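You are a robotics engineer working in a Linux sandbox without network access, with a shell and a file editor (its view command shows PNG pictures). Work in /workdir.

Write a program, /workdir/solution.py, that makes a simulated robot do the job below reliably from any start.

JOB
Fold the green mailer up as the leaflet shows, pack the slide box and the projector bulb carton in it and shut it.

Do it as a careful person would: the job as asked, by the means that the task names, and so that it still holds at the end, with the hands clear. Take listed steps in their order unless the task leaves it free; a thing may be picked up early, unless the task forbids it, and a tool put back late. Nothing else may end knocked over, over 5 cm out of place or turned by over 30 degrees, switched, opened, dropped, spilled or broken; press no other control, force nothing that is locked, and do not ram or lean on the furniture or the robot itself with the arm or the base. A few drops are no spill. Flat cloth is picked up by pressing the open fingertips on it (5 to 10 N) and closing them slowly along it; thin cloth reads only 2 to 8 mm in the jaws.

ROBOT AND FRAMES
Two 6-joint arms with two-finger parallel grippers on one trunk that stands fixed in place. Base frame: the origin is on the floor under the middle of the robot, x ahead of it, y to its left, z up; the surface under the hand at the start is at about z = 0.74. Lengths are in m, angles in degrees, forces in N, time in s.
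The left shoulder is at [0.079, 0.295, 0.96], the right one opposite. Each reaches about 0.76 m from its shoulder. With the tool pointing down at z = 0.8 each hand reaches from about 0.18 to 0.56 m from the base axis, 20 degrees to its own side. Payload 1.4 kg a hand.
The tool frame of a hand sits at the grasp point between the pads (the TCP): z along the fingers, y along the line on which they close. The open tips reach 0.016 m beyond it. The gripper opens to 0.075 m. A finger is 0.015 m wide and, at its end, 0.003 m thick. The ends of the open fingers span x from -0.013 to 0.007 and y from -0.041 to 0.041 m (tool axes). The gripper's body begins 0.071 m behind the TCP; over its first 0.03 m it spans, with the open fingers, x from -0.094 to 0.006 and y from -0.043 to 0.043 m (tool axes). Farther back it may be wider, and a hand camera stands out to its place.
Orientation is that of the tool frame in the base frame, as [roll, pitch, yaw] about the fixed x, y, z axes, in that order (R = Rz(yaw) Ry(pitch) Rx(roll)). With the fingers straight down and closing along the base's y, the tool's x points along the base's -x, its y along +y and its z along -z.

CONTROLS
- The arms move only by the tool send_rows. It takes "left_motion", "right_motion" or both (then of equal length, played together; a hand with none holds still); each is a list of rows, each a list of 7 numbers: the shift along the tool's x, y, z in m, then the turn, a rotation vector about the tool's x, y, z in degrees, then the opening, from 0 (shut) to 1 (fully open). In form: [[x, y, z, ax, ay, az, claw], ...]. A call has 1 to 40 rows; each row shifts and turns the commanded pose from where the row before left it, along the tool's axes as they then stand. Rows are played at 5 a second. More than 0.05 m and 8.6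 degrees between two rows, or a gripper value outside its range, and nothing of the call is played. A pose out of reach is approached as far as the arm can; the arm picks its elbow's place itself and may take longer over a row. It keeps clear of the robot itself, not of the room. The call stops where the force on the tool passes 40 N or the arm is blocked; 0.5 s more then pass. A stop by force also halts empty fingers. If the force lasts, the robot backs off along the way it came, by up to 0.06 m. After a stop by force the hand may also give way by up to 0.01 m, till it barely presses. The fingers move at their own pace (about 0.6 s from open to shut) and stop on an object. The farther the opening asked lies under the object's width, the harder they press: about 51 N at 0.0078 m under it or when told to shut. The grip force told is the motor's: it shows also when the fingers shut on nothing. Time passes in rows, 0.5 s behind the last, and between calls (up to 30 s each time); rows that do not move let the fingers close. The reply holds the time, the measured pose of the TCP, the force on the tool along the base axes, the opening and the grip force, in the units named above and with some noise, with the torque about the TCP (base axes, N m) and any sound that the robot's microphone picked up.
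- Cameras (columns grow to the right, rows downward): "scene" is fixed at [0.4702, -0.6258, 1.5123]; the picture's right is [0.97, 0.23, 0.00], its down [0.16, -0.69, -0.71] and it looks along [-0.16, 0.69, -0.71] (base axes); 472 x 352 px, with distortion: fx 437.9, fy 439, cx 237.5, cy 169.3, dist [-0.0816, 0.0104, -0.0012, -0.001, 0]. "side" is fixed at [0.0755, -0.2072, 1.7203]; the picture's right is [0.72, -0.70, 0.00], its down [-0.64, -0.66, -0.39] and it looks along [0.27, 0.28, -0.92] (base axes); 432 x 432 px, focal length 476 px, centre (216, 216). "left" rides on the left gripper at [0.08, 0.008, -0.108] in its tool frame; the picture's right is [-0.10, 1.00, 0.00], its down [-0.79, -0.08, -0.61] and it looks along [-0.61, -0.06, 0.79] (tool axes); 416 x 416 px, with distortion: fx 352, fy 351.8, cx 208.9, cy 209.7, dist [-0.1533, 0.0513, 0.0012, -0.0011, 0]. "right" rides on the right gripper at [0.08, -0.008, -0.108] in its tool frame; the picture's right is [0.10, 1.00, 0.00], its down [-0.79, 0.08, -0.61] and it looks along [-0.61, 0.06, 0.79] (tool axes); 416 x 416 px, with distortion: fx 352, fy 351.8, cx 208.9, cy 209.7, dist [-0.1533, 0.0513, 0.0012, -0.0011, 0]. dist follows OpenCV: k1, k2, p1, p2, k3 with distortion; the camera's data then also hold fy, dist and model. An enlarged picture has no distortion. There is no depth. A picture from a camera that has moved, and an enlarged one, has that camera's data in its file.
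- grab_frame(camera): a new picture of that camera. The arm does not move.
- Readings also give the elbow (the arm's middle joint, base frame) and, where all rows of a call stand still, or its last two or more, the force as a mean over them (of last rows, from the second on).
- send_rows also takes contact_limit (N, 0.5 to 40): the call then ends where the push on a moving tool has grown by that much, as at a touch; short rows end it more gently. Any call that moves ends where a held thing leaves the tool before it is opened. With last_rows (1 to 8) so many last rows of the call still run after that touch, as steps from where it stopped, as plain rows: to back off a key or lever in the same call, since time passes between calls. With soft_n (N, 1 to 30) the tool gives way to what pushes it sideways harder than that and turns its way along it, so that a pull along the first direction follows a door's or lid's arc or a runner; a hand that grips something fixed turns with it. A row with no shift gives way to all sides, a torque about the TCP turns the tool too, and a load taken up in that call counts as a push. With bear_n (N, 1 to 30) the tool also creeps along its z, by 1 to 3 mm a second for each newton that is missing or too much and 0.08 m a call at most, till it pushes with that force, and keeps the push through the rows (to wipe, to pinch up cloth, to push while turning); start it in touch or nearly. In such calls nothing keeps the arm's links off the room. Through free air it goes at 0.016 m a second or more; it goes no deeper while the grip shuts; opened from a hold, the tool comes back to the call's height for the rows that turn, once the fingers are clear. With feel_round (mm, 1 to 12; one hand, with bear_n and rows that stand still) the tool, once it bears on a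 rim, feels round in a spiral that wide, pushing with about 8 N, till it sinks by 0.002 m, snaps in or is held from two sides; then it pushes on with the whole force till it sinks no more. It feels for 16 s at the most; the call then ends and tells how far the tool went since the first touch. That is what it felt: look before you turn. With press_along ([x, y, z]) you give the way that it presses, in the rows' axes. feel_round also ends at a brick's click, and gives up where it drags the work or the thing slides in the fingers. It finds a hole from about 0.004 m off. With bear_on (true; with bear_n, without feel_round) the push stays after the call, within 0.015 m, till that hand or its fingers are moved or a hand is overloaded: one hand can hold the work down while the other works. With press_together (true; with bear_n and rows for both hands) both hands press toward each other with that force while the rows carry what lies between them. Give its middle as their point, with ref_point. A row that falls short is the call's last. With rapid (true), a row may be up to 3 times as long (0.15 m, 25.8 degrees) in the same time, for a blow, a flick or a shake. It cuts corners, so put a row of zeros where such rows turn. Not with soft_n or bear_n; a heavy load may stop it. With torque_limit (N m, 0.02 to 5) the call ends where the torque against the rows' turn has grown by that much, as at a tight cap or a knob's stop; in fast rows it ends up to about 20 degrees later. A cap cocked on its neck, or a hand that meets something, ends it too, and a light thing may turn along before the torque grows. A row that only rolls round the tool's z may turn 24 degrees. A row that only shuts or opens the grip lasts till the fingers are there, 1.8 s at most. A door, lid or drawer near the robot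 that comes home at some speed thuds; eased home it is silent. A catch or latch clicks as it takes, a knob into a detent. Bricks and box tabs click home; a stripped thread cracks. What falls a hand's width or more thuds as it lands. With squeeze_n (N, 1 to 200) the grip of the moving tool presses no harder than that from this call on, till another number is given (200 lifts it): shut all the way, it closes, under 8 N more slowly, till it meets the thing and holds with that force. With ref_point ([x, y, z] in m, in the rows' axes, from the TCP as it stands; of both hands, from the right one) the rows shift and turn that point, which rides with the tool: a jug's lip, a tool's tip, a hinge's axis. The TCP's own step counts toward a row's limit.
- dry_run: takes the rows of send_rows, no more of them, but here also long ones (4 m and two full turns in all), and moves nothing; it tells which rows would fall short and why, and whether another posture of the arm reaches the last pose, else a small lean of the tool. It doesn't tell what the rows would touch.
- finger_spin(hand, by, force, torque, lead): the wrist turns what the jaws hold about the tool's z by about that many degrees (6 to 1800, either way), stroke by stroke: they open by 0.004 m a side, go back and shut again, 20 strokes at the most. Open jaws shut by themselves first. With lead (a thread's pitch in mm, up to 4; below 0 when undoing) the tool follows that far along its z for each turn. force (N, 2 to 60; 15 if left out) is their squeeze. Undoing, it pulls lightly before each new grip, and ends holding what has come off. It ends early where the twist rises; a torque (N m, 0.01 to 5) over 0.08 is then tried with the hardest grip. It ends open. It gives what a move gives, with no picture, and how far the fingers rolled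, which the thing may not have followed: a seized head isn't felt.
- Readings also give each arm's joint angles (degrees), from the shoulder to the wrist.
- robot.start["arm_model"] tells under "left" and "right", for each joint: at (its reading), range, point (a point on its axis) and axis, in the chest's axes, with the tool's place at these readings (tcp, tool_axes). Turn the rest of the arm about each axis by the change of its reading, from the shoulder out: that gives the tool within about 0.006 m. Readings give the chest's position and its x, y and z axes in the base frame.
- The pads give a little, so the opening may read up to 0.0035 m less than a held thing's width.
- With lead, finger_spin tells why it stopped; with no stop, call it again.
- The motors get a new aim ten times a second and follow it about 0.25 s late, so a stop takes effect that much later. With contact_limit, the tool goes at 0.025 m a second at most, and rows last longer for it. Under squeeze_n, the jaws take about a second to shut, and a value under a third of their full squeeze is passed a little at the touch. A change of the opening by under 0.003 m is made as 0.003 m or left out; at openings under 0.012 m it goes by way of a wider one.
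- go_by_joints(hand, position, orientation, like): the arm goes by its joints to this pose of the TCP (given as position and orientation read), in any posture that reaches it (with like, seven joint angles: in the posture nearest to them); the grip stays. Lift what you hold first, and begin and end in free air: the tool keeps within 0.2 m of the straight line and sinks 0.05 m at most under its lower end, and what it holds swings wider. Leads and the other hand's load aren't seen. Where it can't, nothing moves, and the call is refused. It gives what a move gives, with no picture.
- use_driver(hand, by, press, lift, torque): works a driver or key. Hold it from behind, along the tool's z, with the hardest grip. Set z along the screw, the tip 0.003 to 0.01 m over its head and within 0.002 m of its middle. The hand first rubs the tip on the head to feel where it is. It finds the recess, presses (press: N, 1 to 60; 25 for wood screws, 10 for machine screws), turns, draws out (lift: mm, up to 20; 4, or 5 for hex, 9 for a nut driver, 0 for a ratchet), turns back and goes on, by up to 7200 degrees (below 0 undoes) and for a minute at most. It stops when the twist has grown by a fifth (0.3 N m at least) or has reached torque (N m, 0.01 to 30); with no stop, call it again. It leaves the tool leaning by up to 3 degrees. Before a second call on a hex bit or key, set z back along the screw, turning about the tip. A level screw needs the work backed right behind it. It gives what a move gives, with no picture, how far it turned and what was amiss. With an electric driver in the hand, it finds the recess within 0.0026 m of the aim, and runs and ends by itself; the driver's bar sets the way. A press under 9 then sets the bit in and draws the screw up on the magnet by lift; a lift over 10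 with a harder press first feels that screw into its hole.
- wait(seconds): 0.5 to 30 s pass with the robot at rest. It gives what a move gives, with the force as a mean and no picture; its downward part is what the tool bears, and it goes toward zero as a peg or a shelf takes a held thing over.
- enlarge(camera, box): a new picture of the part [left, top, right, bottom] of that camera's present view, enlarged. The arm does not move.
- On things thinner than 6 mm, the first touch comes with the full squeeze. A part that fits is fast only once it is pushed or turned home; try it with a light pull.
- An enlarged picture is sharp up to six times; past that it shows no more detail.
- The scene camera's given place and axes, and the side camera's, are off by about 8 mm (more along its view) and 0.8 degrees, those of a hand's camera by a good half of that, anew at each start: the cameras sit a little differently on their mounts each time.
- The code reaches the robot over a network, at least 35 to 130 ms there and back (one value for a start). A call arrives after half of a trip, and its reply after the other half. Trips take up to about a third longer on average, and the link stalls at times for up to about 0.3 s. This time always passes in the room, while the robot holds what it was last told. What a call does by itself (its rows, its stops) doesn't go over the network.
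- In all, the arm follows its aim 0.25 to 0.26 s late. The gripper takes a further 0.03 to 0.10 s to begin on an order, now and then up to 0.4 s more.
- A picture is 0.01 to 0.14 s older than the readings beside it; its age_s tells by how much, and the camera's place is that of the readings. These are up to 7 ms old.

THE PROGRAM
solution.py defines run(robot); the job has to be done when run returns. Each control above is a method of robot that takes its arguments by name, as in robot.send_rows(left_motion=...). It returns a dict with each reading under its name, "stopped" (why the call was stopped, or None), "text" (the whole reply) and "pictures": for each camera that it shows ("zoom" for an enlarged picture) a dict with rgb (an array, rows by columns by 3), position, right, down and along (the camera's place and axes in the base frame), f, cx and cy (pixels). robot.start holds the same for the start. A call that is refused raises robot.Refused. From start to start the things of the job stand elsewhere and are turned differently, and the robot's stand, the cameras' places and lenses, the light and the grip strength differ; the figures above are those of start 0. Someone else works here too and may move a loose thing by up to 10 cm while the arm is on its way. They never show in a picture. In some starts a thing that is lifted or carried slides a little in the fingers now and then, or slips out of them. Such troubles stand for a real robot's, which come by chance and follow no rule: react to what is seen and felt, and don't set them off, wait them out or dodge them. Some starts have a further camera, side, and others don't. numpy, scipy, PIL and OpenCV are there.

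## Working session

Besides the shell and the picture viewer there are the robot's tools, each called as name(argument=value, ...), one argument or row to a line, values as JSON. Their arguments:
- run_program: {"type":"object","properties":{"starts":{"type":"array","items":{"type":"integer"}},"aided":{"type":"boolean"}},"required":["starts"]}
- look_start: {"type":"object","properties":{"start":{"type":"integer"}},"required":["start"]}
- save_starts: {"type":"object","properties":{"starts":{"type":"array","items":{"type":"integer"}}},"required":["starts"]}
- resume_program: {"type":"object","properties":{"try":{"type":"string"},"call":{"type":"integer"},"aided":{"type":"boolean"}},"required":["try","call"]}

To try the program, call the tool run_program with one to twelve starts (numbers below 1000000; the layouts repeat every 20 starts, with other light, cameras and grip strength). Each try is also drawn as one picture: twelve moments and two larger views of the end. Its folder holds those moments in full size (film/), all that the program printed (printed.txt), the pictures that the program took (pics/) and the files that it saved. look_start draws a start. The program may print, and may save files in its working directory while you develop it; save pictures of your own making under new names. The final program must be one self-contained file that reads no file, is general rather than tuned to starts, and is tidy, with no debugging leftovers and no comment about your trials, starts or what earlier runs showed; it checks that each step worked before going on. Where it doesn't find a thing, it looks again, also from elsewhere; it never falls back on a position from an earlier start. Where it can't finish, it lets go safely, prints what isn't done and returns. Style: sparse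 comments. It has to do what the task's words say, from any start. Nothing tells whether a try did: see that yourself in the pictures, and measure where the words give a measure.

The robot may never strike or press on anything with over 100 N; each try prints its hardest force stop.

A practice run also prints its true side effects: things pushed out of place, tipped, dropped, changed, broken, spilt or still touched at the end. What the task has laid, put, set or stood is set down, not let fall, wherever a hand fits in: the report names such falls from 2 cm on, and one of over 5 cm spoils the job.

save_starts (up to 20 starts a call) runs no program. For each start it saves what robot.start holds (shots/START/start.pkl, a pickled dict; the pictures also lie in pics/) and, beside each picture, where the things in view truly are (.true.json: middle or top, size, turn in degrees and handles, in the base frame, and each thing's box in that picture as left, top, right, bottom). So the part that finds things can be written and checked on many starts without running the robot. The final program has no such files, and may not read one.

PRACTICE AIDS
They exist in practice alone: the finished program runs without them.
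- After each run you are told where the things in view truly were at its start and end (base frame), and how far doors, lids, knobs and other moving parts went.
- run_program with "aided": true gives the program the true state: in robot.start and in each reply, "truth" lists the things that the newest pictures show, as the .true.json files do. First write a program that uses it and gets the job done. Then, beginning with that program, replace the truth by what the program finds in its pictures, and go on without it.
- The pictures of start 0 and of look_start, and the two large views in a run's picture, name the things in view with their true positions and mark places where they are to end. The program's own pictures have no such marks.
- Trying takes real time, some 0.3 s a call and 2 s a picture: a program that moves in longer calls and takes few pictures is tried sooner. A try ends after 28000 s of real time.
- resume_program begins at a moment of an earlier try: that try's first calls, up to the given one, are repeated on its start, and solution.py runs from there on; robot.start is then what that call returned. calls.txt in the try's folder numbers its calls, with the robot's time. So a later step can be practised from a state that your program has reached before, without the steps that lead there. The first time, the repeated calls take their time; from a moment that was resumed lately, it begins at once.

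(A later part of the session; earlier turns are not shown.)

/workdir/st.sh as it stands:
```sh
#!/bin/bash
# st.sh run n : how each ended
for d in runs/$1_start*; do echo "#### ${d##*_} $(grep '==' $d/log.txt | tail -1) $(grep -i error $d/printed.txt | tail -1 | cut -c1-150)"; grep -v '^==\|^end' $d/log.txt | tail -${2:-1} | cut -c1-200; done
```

```bash
cd /workdir; sed -n 1,480p src/job.py
```

```text
def pad(gap):
    """The inner corner of the outer finger's tip, as a point of a left hand."""
    return np.array([0, gap / 2, 0.016])


def behind(end, degrees, r, v, off):
    """The point off mm outside the back wall (end 1) or the front wall (end -1), r from its crease."""
    c, s = np.cos(np.radians(degrees)), np.sin(np.radians(degrees))
    return np.array([end * (51.7 + r * c + off * s), v, r * s - off * c])


def fold_force(end, degrees, r, rest=0.0, down=0.0):
    """What it takes to hold a wall there, plus a share of that toward the crease."""
    a = np.radians(degrees)
    force = 4.7 * np.clip(degrees - rest, 0, 0.45 * degrees + 3) / r
    return force * np.array([-end * (np.sin(a) + down * np.cos(a)), 0, np.cos(a) - down * np.sin(a)])


def lid_pose(degrees):
    return panel_poses(np.eye(4), {"back": 89.5, "lid": degrees})["lid"]


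def side_creases(side):
    return [f"{side} {part}" for part in ("outer", "top", "inner")]


def slack(goal):
    goal.push = np.zeros(3)
    return goal


TRAY, BOX = station(0.39), station(0.365)
REST = placed((280, 420, 960), lean(0, 0, X))
TOUR = ((15, 90, -120, -40, -20, 240), (0, -20, 110, -60, -20, 260), (15, 40, 110, 60, 80, 330), (45, -20, -10, 20, 60, 320),
        (45, -40, -100, -40, 80, 240), (65, -10, -80, -60, 40, 320), (65, -10, -90, -20, 40, 310), (55, 0, -40, 40, -20, 330),
        (50, 10, -50, 40, 20, 310), (10, 90, 50, 60, 80, 280), (0, -10, -70, 0, 60, 240), (35, -40, -100, -40, -60, 220))
# The hand's tilt, bearing and roll while a flap of the lid is at 0, 30, 90, 120, 150 and 170 degrees.
TUCK_POSTURES = ((50, 50, 45, 42, 40, 40), (-8, -4, 14, 35, 58, 70), (0, 0, 20, 60, 120, 150))
WING_POSTURES = ((58, 58, 58, 58, 62, 64), (-12, -7, 14, 24, 42, 54), (-5, -15, 0, 0, 0, 0))


class Job:
    def __init__(self, robot):
        self.robot, self.arms = robot, Arms(robot)
        self.eyes = Eyes(robot, self.arms)
        self.frame = self.home = np.eye(4)
        self.angle = dict.fromkeys(CREASES, 0.0)
        self.item, self.loose = {}, []

    def goal(self, side, T, gap=None, push=(0, 0, 0), tip=TIP):
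        """A goal given for the left hand in the mailer's frame; the right hand takes its mirror image."""
        flip = np.array([1, 1 if side == "left" else -1, 1])
        return Goal(self.frame @ sided(side, T), gap, self.frame[:3, :3] @ (flip * push), flip * tip)

    def point(self, side, p, R, gap=None, push=(0, 0, 0), tip=TIP):
        return self.goal(side, placed(p, R, tip), gap, push, tip)

    def where(self, side, tip=TIP):
        """Where a point of the hand is, in mm and as a left hand would have it."""
        return 1000 * at(sided(side, inv(self.frame) @ self.arms[side].true()), tip)

    def move(self, side, *goals, **options):
        self.arms.go({side: list(goals)}, **options)

    def press(self, side, force=18):
        """Bears down where the hand is, as hard as its soft wrist allows."""
        a = self.arms[side]
        give = np.degrees(np.abs(a.torques(a.aim_q, np.r_[Z, np.cross(a.aim[:3, :3] @ TIP, Z)])[1] / STIFF)).max()
        self.move(side, Goal(push=-Z * min(force, 10 / give)))

    def hold(self, side, u, v, R, gap=0.06, force=18):
        self.unload(side)
        self.move(side, self.point(side, (u, v, 45), R, gap), self.point(side, (u, v, 14), R), step=0.025)
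        self.move(side, self.point(side, (u, v, 2), R), step=0.004)
        self.press(side, force)

    def against(self, side, goals, **options):
        """Moves one hand while the other, which holds the mailer, takes up its push."""
        holder, braces = self.arms[other(side)], []
        for g in goals:
            level = g.push * [1, 1, 0]
            braces.append(Goal(push=holder.push[2] * Z - 0.7 * level, twist=-0.7 * np.cross(at(g.T, g.tip) - at(holder.aim, TIP), level)[2]))
        self.arms.go({side: goals, holder.side: braces}, **options)

    def rise(self, side, height=0.05):
        a = self.arms[side]
        self.move(side, Goal(a.aim, push=np.zeros(3)), Goal(pose(Z * height) @ a.aim))

    def holds(self, side):
        return self.arms[side].push.any()

    def unload(self, side, height=0.035):
        if self.holds(side):
            self.rise(side, height)

    def withdraw(self):
        """Sets down what the hands carry, lets go of what they hold or push, and takes them back the way they came."""
        for s, a in self.arms.arm.items():
            if a.taken is not None:
                with suppress(Trouble):
                    self.travel(s, pose(0.012 * Z) @ a.taken, height=0.84)
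                    self.put(s, a.taken)
            here = np.argmin([np.linalg.norm(misfit(T, a.true()) * np.repeat((1, 0.002), 3)) for T in a.trail])
            with suppress(Trouble):
                self.move(s, *[Goal(T, push=0 * Z) for T in a.trail[here::-1]])
            with suppress(Trouble):
                self.move(s, Goal(gap=a.opening + 0.008, push=0 * Z), rest=3, squeeze_n=200)
                self.move(s, Goal(a.aim @ pose(-0.06 * Z)), step=0.015)
            with suppress(Trouble):
                self.retire(s)

    @contextmanager
    def attempt(self, doubt={}):
        """If the step inside goes wrong, the hands are drawn back and the mailer is looked at anew."""
        try:
            yield
        except Trouble as trouble:
            print(f"Drawing back, as {trouble}.")
            self.withdraw()
            self.locate(doubt)

    def insist(self, step, least, tries=4):
        """Repeats a step till the creases in least are seen to stay folded that far."""
        for attempt in range(tries + 1):
            short = [c for c in least if self.angle[c] < least[c]]
            if not short:
                return
            if attempt == tries:
                raise Trouble(f"the crease '{short[0]}' does not stay folded")
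            with self.attempt(dict.fromkeys(least, (0, 120))):
                step(attempt)

    def slide(self, target):
        """One stroke of two fingertips that slide the mailer toward the target. They creep ahead of it on the way."""
        flanks = mm((0, 135, 0), (0, -135, 0))
        share = min(1, 0.125 / np.linalg.norm(at(target, flanks) - at(self.frame, flanks), axis=1).max())
        goal, beyond = (blend(self.frame, target, share * gain) for gain in (1, 1.33))
        strokes = {}
        for s, sign in zip(SIDES, (1, -1)):
            for spot in mm((-15, 135, 1), (20, 125, 1), (35, 110, 1), (70, 102, 1)) * (1, sign, 1):
                spot = spot - (at(inv(goal) @ beyond, spot) - spot) / 2
                strokes[s] = at(self.frame, spot), at(beyond, spot)
                if min(p[0] for p in strokes[s]) > 0.235:
                    break

        def both(end, up=0.0, down=0.0, pull=0.0):
            return {s: Goal(pose(p[end] + up * Z) @ sided(s, placed((0, 0, 0), lean(15, 0, X))), 0, pull * unit(p[1] - p[0]) - down * Z) for s, p in strokes.items()}

        for s, g in both(0, 0.02).items():
            self.travel(s, g.T, 0, 0.8)
        self.arms.go(both(0, 0.002), step=0.005)
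        self.arms.go(both(0, 0, 7))
        with suppress(Trouble):
            self.arms.go({s: [g, both(1, 0, 7, 3)[s]] for s, g in both(0, 0, 7, 3).items()}, step=0.012, rest=1)
            for _ in range(3):
                lag = {s: (strokes[s][1] - at(self.arms[s].true(), TIP)) * [1, 1, 0] for s in SIDES}
                log('lag ' + ' '.join(f3(lag[s][:2]) + f3(self.arms[s].force, 1) for s in SIDES))
                if max(map(np.linalg.norm, lag.values())) < 0.005:
                    break
                self.arms.go({s: Goal(pose(np.clip(0.8 * lag[s], -0.012, 0.012)) @ self.arms[s].aim) for s in SIDES}, step=0.006, rest=1)
        self.arms.go({s: Goal(pose((at(a.true(), TIP) - at(a.aim, TIP)) * [1, 1, 0]) @ a.aim, push=-4 * Z) for s, a in self.arms.arm.items()})
        self.arms.go({s: [Goal(push=0 * Z), Goal(pose(0.035 * Z) @ a.aim)] for s, a in self.arms.arm.items()})
        self.frame = goal
        self.see()

    def lies(self, target, leeway=1.0):
        return np.abs(misfit(target, self.frame)[[0, 1, 5]] / (0.008, 0.01, 2.5)).max() < leeway

    def drag(self, target, leeway=1.0):
        """Slides the mailer to the target, unless it is there within the leeway."""
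        for attempt in range(8):
            if self.lies(target, max(1, attempt / 3) if attempt else leeway):
                return
            with self.attempt():
                self.slide(target)
        raise Trouble("the mailer does not slide into place")

    def pry(self, side, u, v, inward, degrees, margin=4):
        """Lifts a flat flap. One fingertip stands beyond its crease, the other pad grips its edge, and the hand rocks over."""
        way = -1 if inward @ X > 0.5 else 1
        axis, upright = np.cross(Z, inward), axes(-Z, -way * inward)
        R, toe = rot(axis, -3) @ upright, pad(way * FULL)
        start = np.array([u, v, -1.5]) - margin * inward
        foot = start + 75 * inward + 3 * Z
        self.move(side, self.point(side, start + 40 * Z, R, FULL, tip=toe), self.point(side, start + 10 * Z, R, tip=toe))

        def rocked(a):
            return self.point(side, foot, rot(axis, a) @ upright, 0.045, -21 * Z, pad(-way * (FULL - margin / 1000)))

        with suppress(Trouble):
            planted = self.point(side, start + 55 * inward + 2.5 * Z, R, push=-24 * Z, tip=pad(-way * 0.035))
            self.move(side, self.point(side, start, R, tip=toe), planted, step=0.004)
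            self.move(side, Goal(gap=0.045), rocked(1), turn=0.5, squeeze_n=8)
            log('pry1', side)
            self.move(side, rocked(4), rocked(degrees), turn=7, rest=8, squeeze_n=14)
            log('pry2', side)
        a = self.arms[side]
        self.move(side, Goal(gap=a.opening + 0.005, push=0 * Z), Goal(pose(0.03 * Z) @ a.aim), squeeze_n=200)

    def reaches(self, side, *poses):
        return all(self.arms[side].solve(pose(Z * lift) @ T)[1] > 4 for T in poses for lift in (0, 0.05))

    def grasp(self, side, places, steep=False):
        return next((G for G in grasps(steep) if self.reaches(side, *(T @ G for T in places))), None)

    def travel(self, side, T, gap=None, height=0.86):
        """Goes up, across and down to T."""
        self.unload(side)
        a = self.arms[side]
        self.move(side, *[Goal(P, gap) for P in (*a.raised(a.aim, height), *a.raised(T, height), T)])

    def spot_item(self, name, near):
        """Takes a close look whether the item is about there, and notes its pose if so."""
        views = self.eyes.look(at(near, ring(name, 0)), 0.5, 26)
        score, T = match_label(views, name, near)
        log_item(views, name, near, T, score)
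        if score > 0.55:
            self.item[name] = T
        return score > 0.55

    def make_way(self, side):
        self.move(side, self.point(side, (-30, 230, 130), lean(15, 10)))

    def viewpoints(self, sides):
        """Yields once as the hands are, and then from each of a few other places."""
        yield
        for y in (260, 400, 120):
            for side in sides:
                self.retire(other(side))
                self.travel(side, sided(side, placed((280, y, 970), lean(0, 18))), 0)
                self.arms.wait(0.5)
                yield

    def find(self, name):
        """Looks for an item where it was, and then all over the table."""
        if name in self.item and self.spot_item(name, self.item[name]):
            return
        order = 1 if name == "slide box" else -1
        for _ in self.viewpoints(SIDES[::order]):
            for half in TABLE_HALVES[::order]:
                if any(self.spot_item(name, T) for T in candidates(self.eyes.look(half, 0.15), name)[:3]):
                    return
        raise Trouble(f"the {name} is not found")

    def pick(self, name, plan):
        """Takes an item up. The plan gives the hand, the grasp and the place to go to for the pose that the item has."""
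        width = SIZE[name][1]
        for _ in range(6):
            side, G, place = plan(self.item[name])
            was = self.item[name]
            self.travel(side, pose(0.045 * Z) @ was @ G, min(FULL, width + 0.024))
            over = self.arms[side].aim
            self.find(name)
            moved = misfit(was, self.item[name])
            if np.linalg.norm(moved[:2]) > 0.012 or abs(moved[5]) > 10 or not np.allclose(self.arms[side].aim, over):
                continue
            T = self.item[name] @ G
            self.move(side, Goal(pose(0.03 * Z) @ T), Goal(T), step=0.01)
            self.move(side, Goal(gap=0), rest=7, squeeze_n=20)
            log('picked', side)
            if abs(self.arms[side].opening - width) < 0.005:
                self.arms[side].taken = T
                return side, G, place
            self.move(side, Goal(gap=FULL), Goal(pose(0.08 * Z) @ T), rest=1, squeeze_n=200)
            self.find(name)
        raise Trouble(f"the {name} cannot be picked up")

    def put(self, side, T):
        a = self.arms[side]
        self.move(side, Goal(T, push=-2 * Z), step=0.004, rest=2)
        log('put', side)
        a.taken = None
        self.move(side, Goal(gap=a.opening + 0.006, push=0 * Z), rest=3, squeeze_n=200)

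    def parking(self, name, T, needed, wanted):
        """A hand, a grasp and a place for the item at T: off the ground that is needed, and if it can be off that wanted later."""
        side = "left" if T[1, 3] > 0 else "right"
        others = [footprint(n, P, 0.02) for n, P in self.item.items() if n != name]
        for ground in (Ground(needed + wanted + others), Ground(needed + others)):
            for place in spots(side):
                if ground.around(footprint(name, place)) > 0.014:
                    for spot in (place, place @ pose(R=rot(Z, 180))):
                        G = self.grasp(side, [T, spot])
                        if G is not None:
                            return side, G, spot
        raise Trouble(f"there is no place for the {name}")

    def clear(self, name, needed, wanted=()):
        """Takes an item off the ground that is needed; if no more ground is wanted, to where it is easy to take."""
        for _ in range(4):
            T = self.item[name]
            handy = wanted or self.grasp("left" if T[1, 3] > 0 else "right", [T], steep=True) is not None
            if handy and Ground(needed).around(footprint(name, T)) > 0.008:
                return True
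            with self.attempt():
                side, G, spot = self.pick(name, lambda T: self.parking(name, T, needed, list(wanted)))
                self.travel(side, pose(0.012 * Z) @ spot @ G, height=0.775)
                self.put(side, spot @ G)
                self.move(side, Goal(pose(0.07 * Z) @ spot @ G))
                self.item[name] = spot
            self.find(name)
        return False

    def retire(self, *sides):
        """Takes the hands out of the way, to where their cameras overlook the table."""
        self.arms.go({s: [Goal(T) for T in (*self.arms[s].raised(self.arms[s].aim, 0.9), sided(s, REST))] for s in sides}, step=0.045, turn=8, rest=2)

    def tour(self, side):
        """Pictures of the blank from the hand's camera, in many postures."""
        centre = np.clip(at(self.frame, mm(60, 0, 0)), (0.35, -0.09, 0), (0.41, 0.09, 1))
        mount, views = self.eyes.mount["left"], []
        for *posture, x, y, distance in TOUR:
            R = aimed(*posture)
            T = pose(centre) @ sided(side, pose(mm(x, y, 0) - R @ at(mount, mm(0, 0, distance)), R))
            try:
                self.move(side, Goal(T), step=0.045, turn=8, rest=2)
                views.append(self.eyes.grab(side))
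            except Trouble:
                pass
        self.move(side, Goal(pose([0.3, 0, 0.95]) @ sided(side, pose(0.25 * Y, lean(0)))), step=0.045, turn=8)
        self.retire(side)
        return views

    def survey(self):
        """Finds the blank, and uses it to learn where the arms and the cameras truly are."""
        self.retire(*SIDES)
        for _ in range(4):
            views = [self.eyes.grab(name) for name in self.eyes.lens]
            self.frame = scan(greenness(views), faces(self.angle, 0.022), station(0.33), 0.25, 70, 14)
            points = at(self.frame, 1.2 * RIM)
            views = [self.eyes.zoom(name, points) for name in self.eyes.fixed] + self.tour("left") + self.tour("right")
            views += [self.eyes.zoom(name, points) for name in self.eyes.fixed]
            views = [v for v in views if self.eyes.align(v, self.frame, 0.07)]
            if min(sum(v.name == s for v in views) for s in SIDES) < 7:
                continue
            self.frame, misfits = self.eyes.calibrate(views, self.frame)
            log_survey(views, misfits)
            for s in SIDES:
                self.arms[s].resync()
            if np.sort(misfits)[-2] < 2.5:
                return
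        raise Trouble("the mailer is not found")

    def see(self, doubt={}):
        """Looks where the mailer is and how it is folded. The creases in doubt may be anywhere in their ranges."""
        extremes = [faces({**self.angle, **{c: span[k] for c, span in doubt.items()}}, 0.02) for k in (0, 1)]
        views = self.eyes.look(at(self.frame, np.vstack(extremes)))
        if views:
            frame, angle, share = track(views, self.frame, self.angle, doubt, self.loose)
            log_see(views, frame, angle, doubt, share)
            if share < 0.35:
                raise Trouble("the mailer is not where it should be")
            self.frame, self.angle = pose([*frame[:2, 3], TABLE + HALF], rot(Z, swing(X, frame[:3, 0], Z))), angle

    def locate(self, doubt={}):
        """Looks for the mailer where it was, and then all round."""
        with suppress(Trouble):
            return self.see(doubt)
        for _ in self.viewpoints(SIDES):
            views = [self.eyes.grab(name) for name in self.eyes.lens]
            self.frame = scan(greenness(views), faces(self.angle, 0.016), self.frame, 0.16, 45, 14)
            with suppress(Trouble):
                return self.see(doubt)
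        raise Trouble("the mailer is not found")

    def watch(self, *sides):
        """Takes the hands to where their cameras see the mailer from the side."""
        self.arms.go({s: self.point(s, (-10, 215, 120), lean(30, 0, X), FULL) for s in sides}, rest=2)

    def square(self):
        """Clears the table and slides the blank in front of the robot, little farther out than it has reached so far."""
        for name in SIZE:
            self.find(name)
        self.home = station(np.clip(at(self.frame, RIM)[:, 0].max() + 0.008 - LENGTH, 0.27, 0.305))
        cleared = {name: self.clear(name, sweep(self.frame, self.home), ELBOW_ROOM) for name in SIZE}
        self.locate()
        self.drag(self.home)
        for name in SIZE:
            if not cleared[name]:
                self.find(name)
            if not self.clear(name, ELBOW_ROOM):
                raise Trouble(f"the {name} stays in the way")

    def lift_back(self):
        """A finger slips under the ear and lifts the back wall, as far as the holding hand leaves it room."""
        gap, room = 0.06, self.frame[0, 3] > 0.29
        tip, most, stiff = pad(gap), 107 if room else 70, 2 * (self.angle["back"] < 12)

        def finger(a, v=66):
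            R = aimed(np.interp(a, (70, 120), (81, 71)), np.interp(a, (70, 100), (5, -2)), np.clip(a - 42, 0, 70))
            return self.point("left", behind(1, a, 55, v, 2), R, gap, fold_force(1, a, 55, 15) + np.interp(a, (35, 70), (stiff, 0)) * Z, tip)

        def wedge(p, tilt=69, push=(0, 0, 0)):
            return self.point("left", p, aimed(tilt, 5), gap, push, tip)

        self.move("left", self.point("left", (70, 165, 70), aimed(30, 25), gap, tip=tip), wedge((95, 150, 25)))
        self.hold("right", *((-24, 45) if room else (268 - 1000 * self.frame[0, 3], 22)), lean(42, 0, X), 0.05)
        self.move("left", wedge((95, 142, 1)), wedge((95, 140, 1), push=(0, 0, -1.5)), wedge((95, 100, 1), push=(0, -1.5, -1.5)), step=0.005)
        self.against("left", [wedge((95, 88, 1), push=(0, -2.5, -1.5)), wedge((95, 66, 1), push=(0, -4, -1))], step=0.004, rest=3)
        log('wedged', 'left')
        self.against("left", [wedge((96, 66, 10), 72, (0, -2, 2)), finger(27)], turn=3)
        log('under', 'left')
        self.against("left", [finger(a) for a in np.linspace(34, most, most // 10)])
        self.arms.wait(8)
        log('raised', 'left')
        self.against("left", [slack(finger(*k)) for k in ((0.75 * most, 70), (0.6 * most, 74), (0.47 * most, 78), (0.47 * most, 150))])
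        self.rise("right", 0.03)
        self.move("left", self.point("left", (60, 200, 120), aimed(45, -20)))
        self.see({"back": (0, 90), "left back ear": (0, 50)})

    def raise_back(self):
        def lifted():
            return at(panel_poses(np.eye(4), self.angle)["left back ear"], mm(95, 127, 0))[2]

        def step(attempt):
            self.drag(station(0.305) if self.angle["back"] > 20 else self.home, 1.8)
            if lifted() < 0.008:
                self.watch("right")
                self.travel("left", self.point("left", (80, 94, 60), lean(0)).T, FULL, 0.8)
                self.pry("left", 80, 127, -Y, 25)
                self.see({"left back ear": (0, 50)})
            if lifted() > 0.006:
                self.lift_back()

        self.loose = ["back"]
        self.insist(step, {"back": 44}, 8)

    def over_back(self, attempt):
        """Pinches an ear, whose crease passes the turn on to the wall, and bends the wall as far over as it goes."""
        self.drag(station(0.32), 4.5)
        first, asked, ear = self.angle["back"], 146, max(self.angle["left back ear"], np.interp(self.angle["back"], (44, 56), (7, 2)))

        def grip(a, away=0, gap=None, down=0.0, ear=ear):
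            T, flatter = (panel_poses(np.eye(4), {"back": a, "left back ear": e})["left back ear"] for e in (ear, min(ear, 8)))
            R = flatter[:3, :3] @ axes(rot(Z, -57) @ -Y, Z)
            return self.point("left", 1000 * at(T, mm(85, 106, 0)) - away * R[:, 2], R, gap, (0, 0, -down))

        def bent(a, down, ear=0.0):
            return grip(a, down=down, ear=np.interp(a, (62, 90, 127, 160), (ear, 0, 0, -30)))

        self.move("right", self.point("right", (-10, 170, 70), lean(42, 0, X), 0.07))
        self.move("left", grip(first, 75, 0.028), grip(first, 35), grip(first), step=0.02)
        self.move("left", Goal(gap=0), rest=6, squeeze_n=50)
        log('pinched', 'left')
        self.frame, self.angle["back"] = station(0.34) @ pose(R=rot(Z, -2)), max(first, 62)
        self.move("left", grip(self.angle["back"], down=0.3), step=0.008, turn=3, rest=2)
        self.see()
        self.hold("right", -10, 155, lean(42, 0, X), 0.07)
        self.move("left", *[bent(a, np.interp(a, (55, 110), (2.5, 6)), ear) for a in np.linspace(self.angle["back"], asked, 15)], rest=2)
        self.angle["left back ear"] = 0
        for _ in range(3):
            log(f'over {asked:.0f}', 'left')
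            self.see({"back": (100, 150)})
            if self.angle["back"] > 141:
                break
            asked += min(7, 145 - self.angle["back"])
            self.move("left", bent(asked, 7), turn=3, rest=2)
        self.arms.wait(12)
        self.move("left", *[bent(a, np.interp(a, (90, 130), (0.5, 5))) for a in np.linspace(asked, 86, 10)])
        self.move("left", Goal(gap=0.028, push=0 * Z), rest=3, squeeze_n=200)
        self.move("left", grip(84, 60, ear=0), self.point("left", (30, 200, 120), aimed(40)))
        self.rise("right", 0.06)
        self.see({"back": (20, 100)})

    def back_wall(self):
        self.insist(self.over_back, {"back": 77}, 3)

    def pry_front(self, attempt):
        self.drag(TRAY, 2 if attempt else 1)
        self.move("right", self.point("right", (-10, 170, 80), lean(40, 0, X)))
        self.pry("left", -116.3 + self.angle["front"] / 8, 66, X, 29)
        self.see({"front": (0, 50)})

    def over_front(self, attempt):
        """A fingertip bends the front wall as far over as it goes. It pushes near the holding hand, so as not to turn the mailer."""
        def finger(a):
            flank = np.radians(max(a, 76))
            p = behind(-1, a, 64.6, -70, 5) + 12 * np.array([np.cos(flank), 0, -np.sin(flank)])
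```

```bash
cd /workdir; sed -n 480,940p src/job.py
```

```text
            p = behind(-1, a, 64.6, -70, 5) + 12 * np.array([np.cos(flank), 0, -np.sin(flank)])
            force = fold_force(-1, a, 55, 10, np.interp(a, (10, 50, 80), (1.5, 0.7, 0.3)))
            return self.point("left", np.maximum(p, (-200, -100, 6)), lean(35, 21, X), 0, force)

        self.drag(TRAY, 2.5)
        self.hold("right", -10, 150, lean(42, 0, X), 0.07)
        first, asked = self.angle["front"], 156 + 6 * attempt
        self.travel("left", pose(mm(-12, 0, 20)) @ finger(first).T, 0, 0.83)
        self.move("left", Goal(pose(-0.012 * X) @ finger(first).T), step=0.004)
        self.against("left", [finger(a) for a in np.linspace(first, asked, 2 + int((asked - first) / 7))])
        log('fold', 'left')
        self.arms.wait(14)
        self.against("left", [slack(finger(a)) for a in np.linspace(asked, 65, 5)[1:]])
        self.see({"front": (20, 100)})
        self.rise("left", 0.06)

    def front_wall(self):
        self.insist(self.pry_front, {"front": 15}, 7)
        self.loose = ["back", "front"]
        self.insist(self.over_front, {"front": 77}, 3)

    def ear(self, side, wall):
        """Turns an ear in and presses it against its wall, so that it springs back to about square.
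        Only the fingertip touches it, low down, as the wall would give otherwise."""
        (end, off), name = (1, 5) if wall == "back" else (-1, -10), f"left {wall} ear"
        tilts, yaws = ((-5, -5, 0, 19), (45, 55, 75, 75)) if wall == "back" else ((12, 12, 3, -10), (70,) * 4)

        def finger(a, shift=(0, 0, 0)):
            T = panel_poses(np.eye(4), {wall: 78, name: a})[name]
            tilt, yaw = (np.interp(a, (0, 45, 100, 160), k) for k in (tilts, yaws))
            p = np.maximum(1000 * at(T, mm(end * 69, 112, -6)), (-99, 0, 15)) + shift
            force = np.interp(a, (-10, 10, 50, 80, 170), (0, 3, 3, 1.8, 1.8))
            return self.point(side, p, rot(X, -37) @ rot(Y, -tilt) @ rot(Z, yaw) @ lean(0), 0, force * T[:3, 2])

        self.move(side, finger(-25, (0, 75, 80)), finger(-25, (off, 42, 28)))
        self.move(side, finger(-25, (off, 0, 0)), finger(-20), step=0.015)
        self.against(side, [finger(a) for a in np.linspace(-10, 175, 21)])
        log('ear', side)
        self.arms.wait(2)
        self.against(side, [slack(finger(a)) for a in np.linspace(175, 70, 12)[1:]] + [slack(finger(65, (0, 65, 85)))])
        self.see({f"{side} {wall} ear": (0, 130), wall: (50, 90)})

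    def turn_ears(self, side):
        """The other hand stands in the box, where its fingers also keep the walls from passing upright."""
        holder, R = other(side), lean(15, 0, X)

        def step(attempt):
            if not self.holds(holder):
                self.shift(holder, 2)
                self.make_way(side)
                self.rise(holder, max(0, 0.84 - self.arms[holder].aim[2, 3]))
                self.move(holder, self.point(holder, (-5, 120, 100), R, 0.05), self.point(holder, (0, 45, 90), R))
                self.hold(holder, 0, 45, R, FULL)
                self.see()
            self.ear(side, wall)

        for wall in ("back", "front"):
            self.insist(step, {f"{side} {wall} ear": 80}, 3)
        self.unload(holder, 0.09)

    def ears(self):
        self.unload("right", 0.09)
        for side in SIDES[::-1]:
            self.turn_ears(side)

    def pinch_front(self, side):
        """Takes the front wall between the pads and holds it upright."""
        def grip(a, up=0, gap=None, push=0, back=0):
            R = rot(Y, a - 90 - back) @ lean(24, 0, X)
            return self.point(side, behind(-1, a, 44, 48, 0) - up * R[:, 2], R, gap, (0, 0, -push))

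        first = self.angle["front"]
        back = np.clip(first - 72, 0, 17)
        self.move(side, grip(first, 65, 0.04, back=back), grip(first, back=back), grip(first, back=back / 6))
        self.move(side, Goal(gap=0), rest=6, squeeze_n=30)
        log('pinched', side)
        self.move(side, grip(first, push=4), grip(89, push=8), turn=4)
        self.angle["front"] = 89
        self.see()

    def prop_back(self, side):
        def finger(a, v=69, off=4, f=0):
            return self.point(side, behind(1, a, 48, v, off), aimed(77, 9), 0, (-f, 0, 0))

        clear, first = self.point(side, (10, 165, 90), lean(42, 18), 0), min(78, self.angle["back"] - 2)
        self.move(side, clear, finger(first, 150, 12), finger(first, off=10), step=0.02)
        self.move(side, finger(90, f=2), step=0.004, rest=4)
        self.move(side, finger(76, off=6), step=0.004)
        self.move(side, finger(76, 150, 12), clear, step=0.02)
        self.see({"back": (60, 92)})

    def raise_flap(self, side):
        """A finger stands the side flap up and bends it over the ears. To let it under a flat flap, the holder tips the mailer.
        A flap that is creased already is pushed up by its outer wall."""
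        holder, (outer, top, inner) = other(side), side_creases(side)
        level, bear, sign = self.arms[holder].aim, self.arms[holder].push[2] * Z, 1 if side == "left" else -1
        bend = self.angle[top] + self.angle[inner]

        def arc(centre, a, r, force, out=42, near=24):
            c, s = np.cos(np.radians(a)), np.sin(np.radians(a))
            return self.point(side, (-30, centre[0] + r * c, centre[1] + r * s), lean(out, near), 0, (0, -s * force, c * force))

        def lifting(a, r):
            return arc((83.3, 0), a, r, np.interp(a, (3, 25), (0, 130 / r)), np.interp(a, (20, 70), (52, 42)), np.interp(a, (10, 50), (10, 24)))

        self.move(side, self.point(side, (-30, 238, 70), lean(52, 10), 0))
        if bend < 22:
            tipped = about(at(self.frame, mm(0, -sign * 83.3, 0)), self.frame[:3, 0], 6.5 * sign) @ level
            self.arms.go({holder: Goal(tipped, push=-Z), side: lifting(2.5, 150)}, step=0.015, turn=2, rest=2)
            self.move(side, lifting(3, 123), step=0.01)
            self.arms.go({holder: Goal(level, push=bear), side: lifting(5, 121)}, step=0.008, turn=2)
            self.angle.update({c: max(5, self.angle[c]) for c in (outer, top, inner)})
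            self.see({outer: (0, self.angle[outer] + 15)})
            path, reach = [lifting(a + bend / 2, 118) for a in range(15, 90, 10)], 51
        else:
            self.move(side, lifting(3, 130), slack(lifting(8, 62)), step=0.015)
            path, reach = [lifting(a, 55) for a in range(20, 91, 10)] + [lifting(90, 76)], np.interp(bend, (40, 80), (51, 40))
        self.against(side, path)
        self.against(side, [arc((83.3, 65), a, reach, 102 / reach) for a in np.linspace(min(150, 90 + bend), max(165, 110 + bend), 6)])
        self.angle.update({outer: 90, top: 72, inner: 12})
        self.see({outer: (0, 100), top: (0, 130)})
        if self.angle[outer] < 70 or self.angle[top] < 45:
            raise Trouble(f"the {side} flap has not come up")

    def sweep_in(self, side):
        """The other hand takes the flap over and sweeps the inner wall down, with the first one behind the outer wall."""
        sweeper, (outer, top, inner) = other(side), side_creases(side)
        v = -27 - 65 * np.cos(np.radians(self.angle[outer]))
        z = 68 - 48 * np.sin(np.radians(np.clip(self.angle[outer] + self.angle[top] + self.angle[inner] - 180, 0, 40)))
        if self.holds(sweeper):
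            self.move(sweeper, Goal(gap=0.03, push=0 * Z), rest=2, squeeze_n=200)
            self.rise(sweeper, 0.075)
        self.move(sweeper, self.point(sweeper, (-20, 10, 120), lean(20, 23), 0), self.point(sweeper, (-3, -27, 105), lean(20, 23)))
        self.move(sweeper, self.point(sweeper, (-3, v, z), lean(20, 23), 0, (0, 0, -2)), step=0.01)
        R = lean(42, 24)
        self.move(side, self.point(side, (-30, 55, 100), R, 0), self.point(side, (-10, 108, 85), R), self.point(side, (-10, 96, 45), R), step=0.02)
        self.see({top: (40, 130)})
        for v, z, out, push, back in ((-38, 44, 25, (-1, -2), 0), (-50, 23, 30, (-1.5, -1), 1), (-64, 11, 38, (-3, -1), 3)):
            self.arms.go({sweeper: self.point(sweeper, (-10, v, z), lean(out, 23), 0, (0, *push)), side: self.point(side, (-10, 88, 40), R, 0, (0, -back, 0))}, step=0.012)
            log('in', sweeper)

    def clamp(self, side):
        """The two hands squeeze the walls onto the ears. The one inside then draws its wall down and plants itself on the base."""
        sweeper, R = other(side), lean(42, 24)
        for z, push, back in ((11, (-6, 0), 6), (11, (-10, 0), 10), (11, (-12, 0), 12), (5, (-8, -6), 8), (5, (-4, -10), 2)):
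            self.arms.go({sweeper: self.point(sweeper, (-10, -72, z), lean(40, 24), 0, (0, *push)), side: self.point(side, (-10, 88, 22), R, 0, (0, -back, 0))}, step=0.012, rest=2)
            log('in', sweeper)
        self.move(side, Goal(push=0 * Z), self.point(side, (-10, 115, 70), R))
        self.angle.update({side + " top": 81, side + " inner": 95})
        self.see({side + " outer": (40, 92)})
        if self.angle[side + " outer"] < 75:
            raise Trouble(f"the {side} flap has sprung back")

    def presser(self, side, z, push=(0, 0), v=78, u=-12):
        return self.point(side, (u, v, z), lean(17, 24), 0.004, (0, *push))

    def seat(self, side):
        """Presses on the top strip while the other hand keeps the tab over its slot."""
        sweeper = other(side)
        self.move(side, self.presser(side, 110, v=130), self.presser(side, 85))
        self.move(side, self.presser(side, 71), self.presser(side, 69, (0, -6)), step=0.005, rest=2)
        for f, b, z, d in ((6, 4, 5, 4), (10, 5, 10, 0), (14, 5, 12, 0), (18, 5, 12, 0), (18, 1, 12, 0)):
            if not self.arms.clicks:
                self.arms.go({sweeper: self.point(sweeper, (-8, -73, z), lean(42, 24), 0, (0, -b, -d)), side: self.presser(side, 69, (-0.5 * b, -f))}, rest=4)
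                log(f'seat {f} {self.arms.clicks}', side)

    def latch(self, side):
        """Works the inner wall home till its tab is heard to click. The hand on top holds the box down while the other leaves it."""
        sweeper = other(side)

        def inside(p, out, down=0):
            return self.point(sweeper, p, lean(out, 24), 0, (0, 0, -down))

        for attempt in range(3):
            if attempt:
                self.arms.go({sweeper: inside((-10, -72, 5), 40, 10), side: self.presser(side, 69, (0, -6))})
                self.move(side, self.presser(side, 70), self.presser(side, 90), self.presser(side, 110, v=130))
                self.see()
                self.move(side, self.point(side, (-10, 110, 70), lean(42, 24), 0), self.point(side, (-10, 90, 22), lean(42, 24)), step=0.015)
            self.clamp(side)
            if not self.arms.clicks and self.angle["back"] < 87:
                self.prop_back(side)
            self.seat(side)
            if self.arms.clicks:
                break
        self.arms.go({sweeper: inside((-10, -68, 9), 41), side: self.presser(side, 68, (-3.5, -14), 77)}, rest=2)
        log('pressed', side)
        self.move(sweeper, inside((-13, -55, 25), 40), inside((-18, -10, 80), 35), step=0.012)
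        log('out', sweeper)
        self.move(sweeper, inside((-18, 50, 110), 25), inside((-20, 150, 120), 25))
        self.rise(side, 0.05)
        self.move(side, self.point(side, (-20, 150, 120), lean(25, 20)))
        self.angle.update({f"{side} front ear": 90, f"{side} back ear": 90, **dict(zip(side_creases(side), (90, 86, 93)))})
        far_ears = [f"{sweeper} {wall} ear" for wall in ("back", "front") if self.angle[sweeper + " outer"] < 80]
        self.locate({side + " outer": (40, 92), **dict.fromkeys(far_ears, (30, 110))})

    def side_wall(self, side):
        """Rolls a side wall. It is done when its tab has clicked and it stands with the hands off."""
        outer, top, inner = side_creases(side)
        self.turn_ears(side)
        for attempt in range(4):
            with self.attempt({outer: (0, 92)}):
                if self.angle[outer] < 80:
                    if attempt:
                        self.watch(side)
                        self.angle[inner] = 5
                        self.see({outer: (0, 80), top: (0, 120)})
                    self.arms.clicks = 0
                    self.bring(other(side), 1.5)
                    if self.angle["back"] < 78:
                        self.prop_back(side)
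                    self.raise_flap(side)
                self.sweep_in(side)
                self.latch(side)
            if self.angle[outer] >= 80 and self.arms.clicks:
                return
        if self.angle[outer] < 80:
            raise Trouble(f"the {side} wall does not stay rolled")
        print(f"The {side} wall stands, but its tab was not heard to click.")

    def left_wall(self):
        self.side_wall("left")

    def right_wall(self):
        self.side_wall("right")
        self.angle.update(front=89.5, back=90)
        self.loose = []

    def in_box(self, name, floor):
        """Whether the item is seen lying in the box, if need be from above."""
        place = self.frame @ pose(mm(4, 0, 0) + floor * Z, rot(Z, 90))
        found = self.spot_item(name, place)
        for side in SIDES:
            if not found:
                beside, above = (self.point(side, (-40, v, 135), lean(0, 0, X), FULL) for v in (215, 90))
                self.move(side, beside, above, rest=2)
                found = self.spot_item(name, place)
                self.move(side, beside)
        return found

    def lay_in(self, name, floor):
        """Sets an item down in the box, with the hand tipped back a little to stay off the lid."""
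        def spot(yaw, u=7, v=0, z=0):
            return self.frame @ pose(mm(u, v, z + 3) + floor * Z, rot(Y, -5) @ rot(Z, yaw))

        def plan(T):
            side = "left" if T[1, 3] > self.frame[1, 3] else "right"
            self.make_way(other(side))
            for G in grasps(True) + grasps():
                for yaw in (90, -90):
                    if self.reaches(side, T @ G, spot(yaw) @ G):
                        return side, G, yaw
            raise Trouble(f"the {name} is out of reach")

        def through(*places, step):
            self.move(side, *[Goal(spot(yaw, *p) @ G) for p in places], step=step)

        side, G, yaw = self.pick(name, plan)
        sign, over, low = (1 if side == "left" else -1), 80 - 1000 * floor, 22 - 1000 * floor
        beside = spot(yaw, -45, sign * 245, low)
        unturned = pose(beside[:3, 3], self.item[name][:3, :3])
        self.travel(side, (unturned if self.reaches(side, unturned @ G) else beside) @ G, height=0.772)
        through((-45, sign * 235, low), step=0.025)
        self.see()
        through((-35, sign * 190, low + 5), (-30, sign * 160, over), (-30, sign * 30, over), (-12, 0, over), (-10, 0, over - 25), step=0.025)
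        through((5, 0, 10), step=0.012)
        self.put(side, spot(yaw) @ G)
        through((5, 0, 15), step=0.005)
        through((-10, 0, over - 20), (-25, 0, over + 10), (-30, sign * 200, over + 20), step=0.02)
        self.see()

    def stow(self, name, floor):
        for attempt in range(6):
            with self.attempt():
                self.shift(SIDES[attempt % 2], 3.5)
                if attempt and self.in_box(name, floor):
                    return
                if attempt:
                    self.find(name)
                if attempt == 5 or Ground([rectangle(self.frame, mm(-55, -85), mm(55, 85))]).around(footprint(name, self.item[name])) == 0:
                    break
                self.lay_in(name, floor)
        raise Trouble(f"the {name} does not lie in the box")

    def pack(self):
        self.stow("slide box", HALF)
        self.stow("bulb carton", HALF + SIZE["slide box"][2])

    def bring(self, side, leeway=1.0):
        """Takes the box by its front wall, slides it to its place and keeps hold of it."""
        a = self.arms[side]
        if not self.holds(side):
            self.make_way(other(side))
            self.pinch_front(side)
        for attempt in range(4):
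            if self.lies(BOX, leeway + attempt / 2):
                return
            self.move(side, Goal(push=unit(BOX[:3, 3] - self.frame[:3, 3]) - Z), Goal(BOX @ inv(self.frame) @ a.true()), step=0.012, turn=3, rest=2)
            self.press(side, 8)
            self.frame, a.trail = BOX, [a.aim]
            self.see()
        raise Trouble("the box does not slide into place")

    def let_go(self, side, back=0.07, tilt=12):
        if self.holds(side):
            a = self.arms[side]
            self.move(side, Goal(gap=0.02, push=0 * Z), rest=2, squeeze_n=200)
            T = about(at(a.aim, TIP), self.frame[:3, 1], -tilt) @ a.aim
            self.move(side, Goal(T), Goal(T @ pose(-back * Z)))

    def shift(self, side, leeway=1.0):
        """Sees to it that the box is in its place, and that this hand is off it."""
        if not self.lies(BOX, leeway):
            self.bring(side)
        self.let_go(side)

    def pinch_lid(self, side):
        R = aimed(55, 0, -90)
        self.move(side, self.point(side, (-10, 190, 170), aimed(40, 10, -45), 0.03), *[self.point(side, (53, 48, 125) - d * R[:, 2], R) for d in (100, 0)])
        self.move(side, Goal(gap=0), rest=6, squeeze_n=50)
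        self.press(side, 5)
        self.see()

    def overfold(self, side, name, spot, table, asked, force, give=0.0):
        """Bends a flap of the lid far over with a fingertip at that spot of the blank, so that it springs back to about square.
        The lid may give by so many degrees meanwhile."""
        def finger(a, shift=(0, 0, 0), give=0.0):
            T = panel_poses(np.eye(4), {"back": 89.5, "lid": np.interp(a, (0, 25, 70, 110), (0, give, give, 0)), name: a})[name]
            R = aimed(*(np.interp(a, (0, 30, 90, 120, 150, 170), k) for k in table))
            return self.point(side, 1000 * at(T, mm(*spot, -5)) + shift, R, 0, np.interp(a, (-10, 10), (0, force)) * T[:3, 2])

        self.move(side, finger(-15, (-50, 150, 30)), finger(-15, (0, 100, 20)), finger(-15))
        for part in np.array_split(np.linspace(-10, asked, asked // 9), 4):
            self.against(side, [finger(a, give=give) for a in part])
            log(f'over {part[-1]:.0f}', side)
        self.arms.wait(2)
        self.against(side, [slack(finger(a)) for a in np.linspace(asked, 0.4 * asked, 11)[1:]] + [slack(finger(0.37 * asked, (-10, 110, 30)))])

    def look_at_wing(self, side):
        """From above and in line with it, as from the side a wing is green on green."""
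        R = rot(Z, 30) @ lean(0, 14)
        way = [self.point(side, (-30, 175, 170), aimed(30, 15)), self.point(side, (-38, 125, 200), R)]
        self.move(side, *way, self.point(side, (-35, 92, 200), R), rest=2)
        self.angle[f"{side} wing"] = 97
        self.see({f"{side} wing": (0, 130), "lid": (-15, 25)})
        self.move(side, *way[::-1])

    def tuck(self, attempt):
        if not self.holds("right"):
            self.shift("right", 1.5)
            self.pinch_lid("right")
        self.overfold("left", "tuck", (216.5 + 46, 5), TUCK_POSTURES, 102 + 4 * attempt, 4.4, 5)
        self.see({"tuck": (0, 130)})

    def left_wing(self, attempt):
        if not self.holds("right"):
            self.pinch_lid("right")
        self.overfold("left", "left wing", (116.7 + 50, 72 + 38), WING_POSTURES, 175, 2.8)
        self.look_at_wing("left")

    def right_wing(self, attempt):
        self.bring("left")
        self.overfold("right", "left wing", (116.7 + 50, 72 + 38), WING_POSTURES, 175, 2.8, 10 if self.angle["right wing"] < 20 else 3)
        self.look_at_wing("right")

    def lid_flaps(self):
        self.insist(self.tuck, {"tuck": 45})
        self.insist(self.left_wing, {"left wing": 88})
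        self.let_go("right", 0.1, 0)
        self.insist(self.right_wing, {"right wing": 88}, 5)
        with self.attempt():
            self.shift("left")

    def lay_lid(self):
        """Two fingertips grip the lid and the tuck across their crease, which keeps the tuck bent in. They turn with the lid
        till the tuck is behind the front wall. Returns the spot where the one on the lid has got to."""
        def fork(lid, bend, force=4.8, off=0.0, up=0.0):
            P = panel_poses(np.eye(4), {"back": 89.5, "lid": lid, "tuck": bend})
            along, _, normal = P["lid"][:3, :3].T
            q = 1000 * at(P["tuck"], mm(216.5 + np.interp(bend, (60, 105), (37, 33)), 8, -1.5))
            R = rot(Y, min(26 - lid - 0.53 * (bend - 116), 25 - 0.4 * lid)) @ lean(38, 0, X)
            if first > 20:
                force, off = force * np.interp(lid - first, (5, 25), (0.45, 1)), off * (up > 0)
            gap = (off + 1.5 + (q - 1000 * at(P["lid"], mm(216.5, 0, 0))) @ normal) / -(R[:, 1] @ normal) / 1000
            return self.point("left", q + up * along, R, gap, force * np.array([0.1, 0, -1]), pad(-gap) + mm(5, 0, 0))

        first, R, bend = self.angle["lid"], lean(38, 0, X), 118
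        self.move("left", self.point("left", (-80, 70, 180), R), self.point("left", (-60, 40, 222), R), fork(first, 60, 0, 8, 38), fork(first, 60, 0, 8, 10))
        self.move("left", fork(first, 82, 2.5, 8), fork(first + 2, 104, 4.8, 6), fork(first + 5, 110, 5, 3), step=0.005, rest=2)
        log('engaged', "left")
        for lid in np.linspace(min(first + 8, 45), 45, 3):
            for _ in range(3):
                self.move("left", fork(lid, bend), step=0.006, turn=3, rest=3)
                log(f'lid {lid:.0f} {bend:.0f}', "left")
                self.angle["tuck"] = 116
                self.see({"lid": (-10, 70), "tuck": (68, 124)})
                if self.angle["tuck"] + np.clip(self.angle["lid"] - 46, 0, 6) > 111 or bend > 135:
                    break
                bend += 7
        self.move("left", *[fork(lid, bend) for lid in (52, 58, 65)], step=0.006, turn=3, rest=2)
        log('laid', "left")
        self.angle["tuck"] = 106
        self.see({"lid": (40, 92), "tuck": (58, 106)})
        return at(inv(lid_pose(self.angle["lid"])), self.where("left", pad(self.arms["left"].opening)) / 1000)[:2]

    def shut(self):
        """Lays the lid over, unless the tuck is behind the front wall already, and presses it home with one fingertip."""
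        def thumb(a, force, gap=FULL, up=0):
            return self.point("left", 1000 * at(lid_pose(a), (*spot, -HALF)) + up * Z, lean(12, 0, X), gap, -force * Z, pad(gap))

        if self.angle["lid"] > 64 or self.angle["lid"] > 55 and self.angle["tuck"] > 90:
            spot = mm(171, 8)
            self.travel("left", thumb(self.angle["lid"], 0, up=15).T, FULL, 0.88)
        else:
            spot = self.lay_lid()
            if self.angle["lid"] + self.angle["tuck"] < 163:
                raise Trouble("the tuck may have missed the box")
            self.move("left", thumb(self.angle["lid"], 6, self.arms["left"].opening), thumb(self.angle["lid"] + 2, 6), step=0.006, turn=4, rest=2)
        self.see({"lid": (40, 92)})
        self.move("left", thumb(84, 6), thumb(91, 10), step=0.006, rest=2)
        self.angle["tuck"] = 90
        log('lid', "left")
        self.move("left", thumb(90, 0), step=0.001)
        self.rise("left", 0.06)

    def close(self):
        """Only a lid with its tuck inside stays down when the hand has left it."""
        self.watch("right")
        for _ in range(4):
            with self.attempt({"lid": (0, 92)}):
                self.shut()
            self.watch(*SIDES)
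            self.arms.wait(3)
            self.locate({"lid": (0, 92), "tuck": (40, 106)})
            if self.angle["lid"] > 86:
                return self.retire(*SIDES)
        raise Trouble("the lid does not stay shut")

STEPS = (("find the blank", Job.survey), ("make room", Job.square), ("lift the back wall", Job.raise_back), ("fold the back wall", Job.back_wall),
         ("fold the front wall", Job.front_wall), ("turn the ears in", Job.ears), ("roll the left wall", Job.left_wall),
         ("roll the right wall", Job.right_wall), ("pack the slide box and the bulb carton", Job.pack),
         ("fold the tuck and the wings", Job.lid_flaps), ("shut the lid", Job.close))


def run(robot):
    job = Job(robot)
    for k, (what, step) in enumerate(STEPS):
        try:
            step(job)
        except Exception as trouble:
            print(f"Stopped, as {trouble}. Not done: {'; '.join(left for left, _ in STEPS[k:])}.")
            with suppress(Exception):
                job.withdraw()
            return
        print(f"Done: {what}.")
```

```bash
cd /workdir; ./st.sh 146 2; for s in 80 83 85 86 88 92 93 94 95 96 97 99; do echo "== $s"; cat runs/146_start$s/printed.txt | grep -v "^Done" | tail -8 | cut -c1-200; done
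```

```text
#### start80 == lid_flaps 534 t=819 
 @697 locate [509 -21] -10 E[-4 2 1]  li=55 tu=49 Lto=86/81 Lin=93/99
TROUBLE the lid does not stay shut
#### start83 == left_wall 356 t=544 
 @501 locate [387 5] -10 E[-1 -15 -0] s0.5 Lin=93? Rfrea=96? Rbaea=96? Rou=55? Rto=15/55 Rin=12/30
TROUBLE the right wall does not stay rolled
#### start85 == close 551 t=814 
lid l [-62 2 66] e [-1 5 -2] g75.0 
 @549 locate [359 14] -1   li=90? tu=88?
#### start86 == close 588 t=886 
lid l [-62 2 66] e [-3 3 -2] g74.9 
 @586 locate [351 13] 5   li=90? tu=92?
#### start88 == close 552 t=823 
drift
 @550 locate [356 21] 5   li=90? tu=84?
#### start92 == ears 285 t=453 
 @474 locate [363 -2] 0   fr=84? Lfrea=99? Lou=0? Lto=72? Lin=12/44
TROUBLE the left wall does not stay rolled
#### start93 == lid_flaps 511 t=767 
 @643 locate [480 10] -4   li=46? tu=64? Lto=86/80 Lin=93/99 Rto=86/83 Rin=93/96
TROUBLE the lid does not stay shut
#### start94 == lid_flaps 517 t=759 
 @640 locate [474 -5] -10   li=44? tu=68? Lto=86/92 Lin=93/88
TROUBLE the lid does not stay shut
#### start95 == close 564 t=802 
drift
 @562 locate [364 23] -1   li=90? tu=86?
#### start96 == close 579 t=839 
lid l [-60 3 66] e [-2 2 -1] g74.6 
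 @577 locate [350 15] -1   li=90? tu=90?
#### start97 == close 612 t=871 
drift
 @610 locate [357 18] 0   li=90? tu=84?
#### start99 == close 600 t=862 
drift
 @598 locate [369 19] -0   li=90? tu=85?
== 80
== 83
== 85
== 86
== 88
== 92
== 93
== 94
== 95
== 96
== 97
== 99
```

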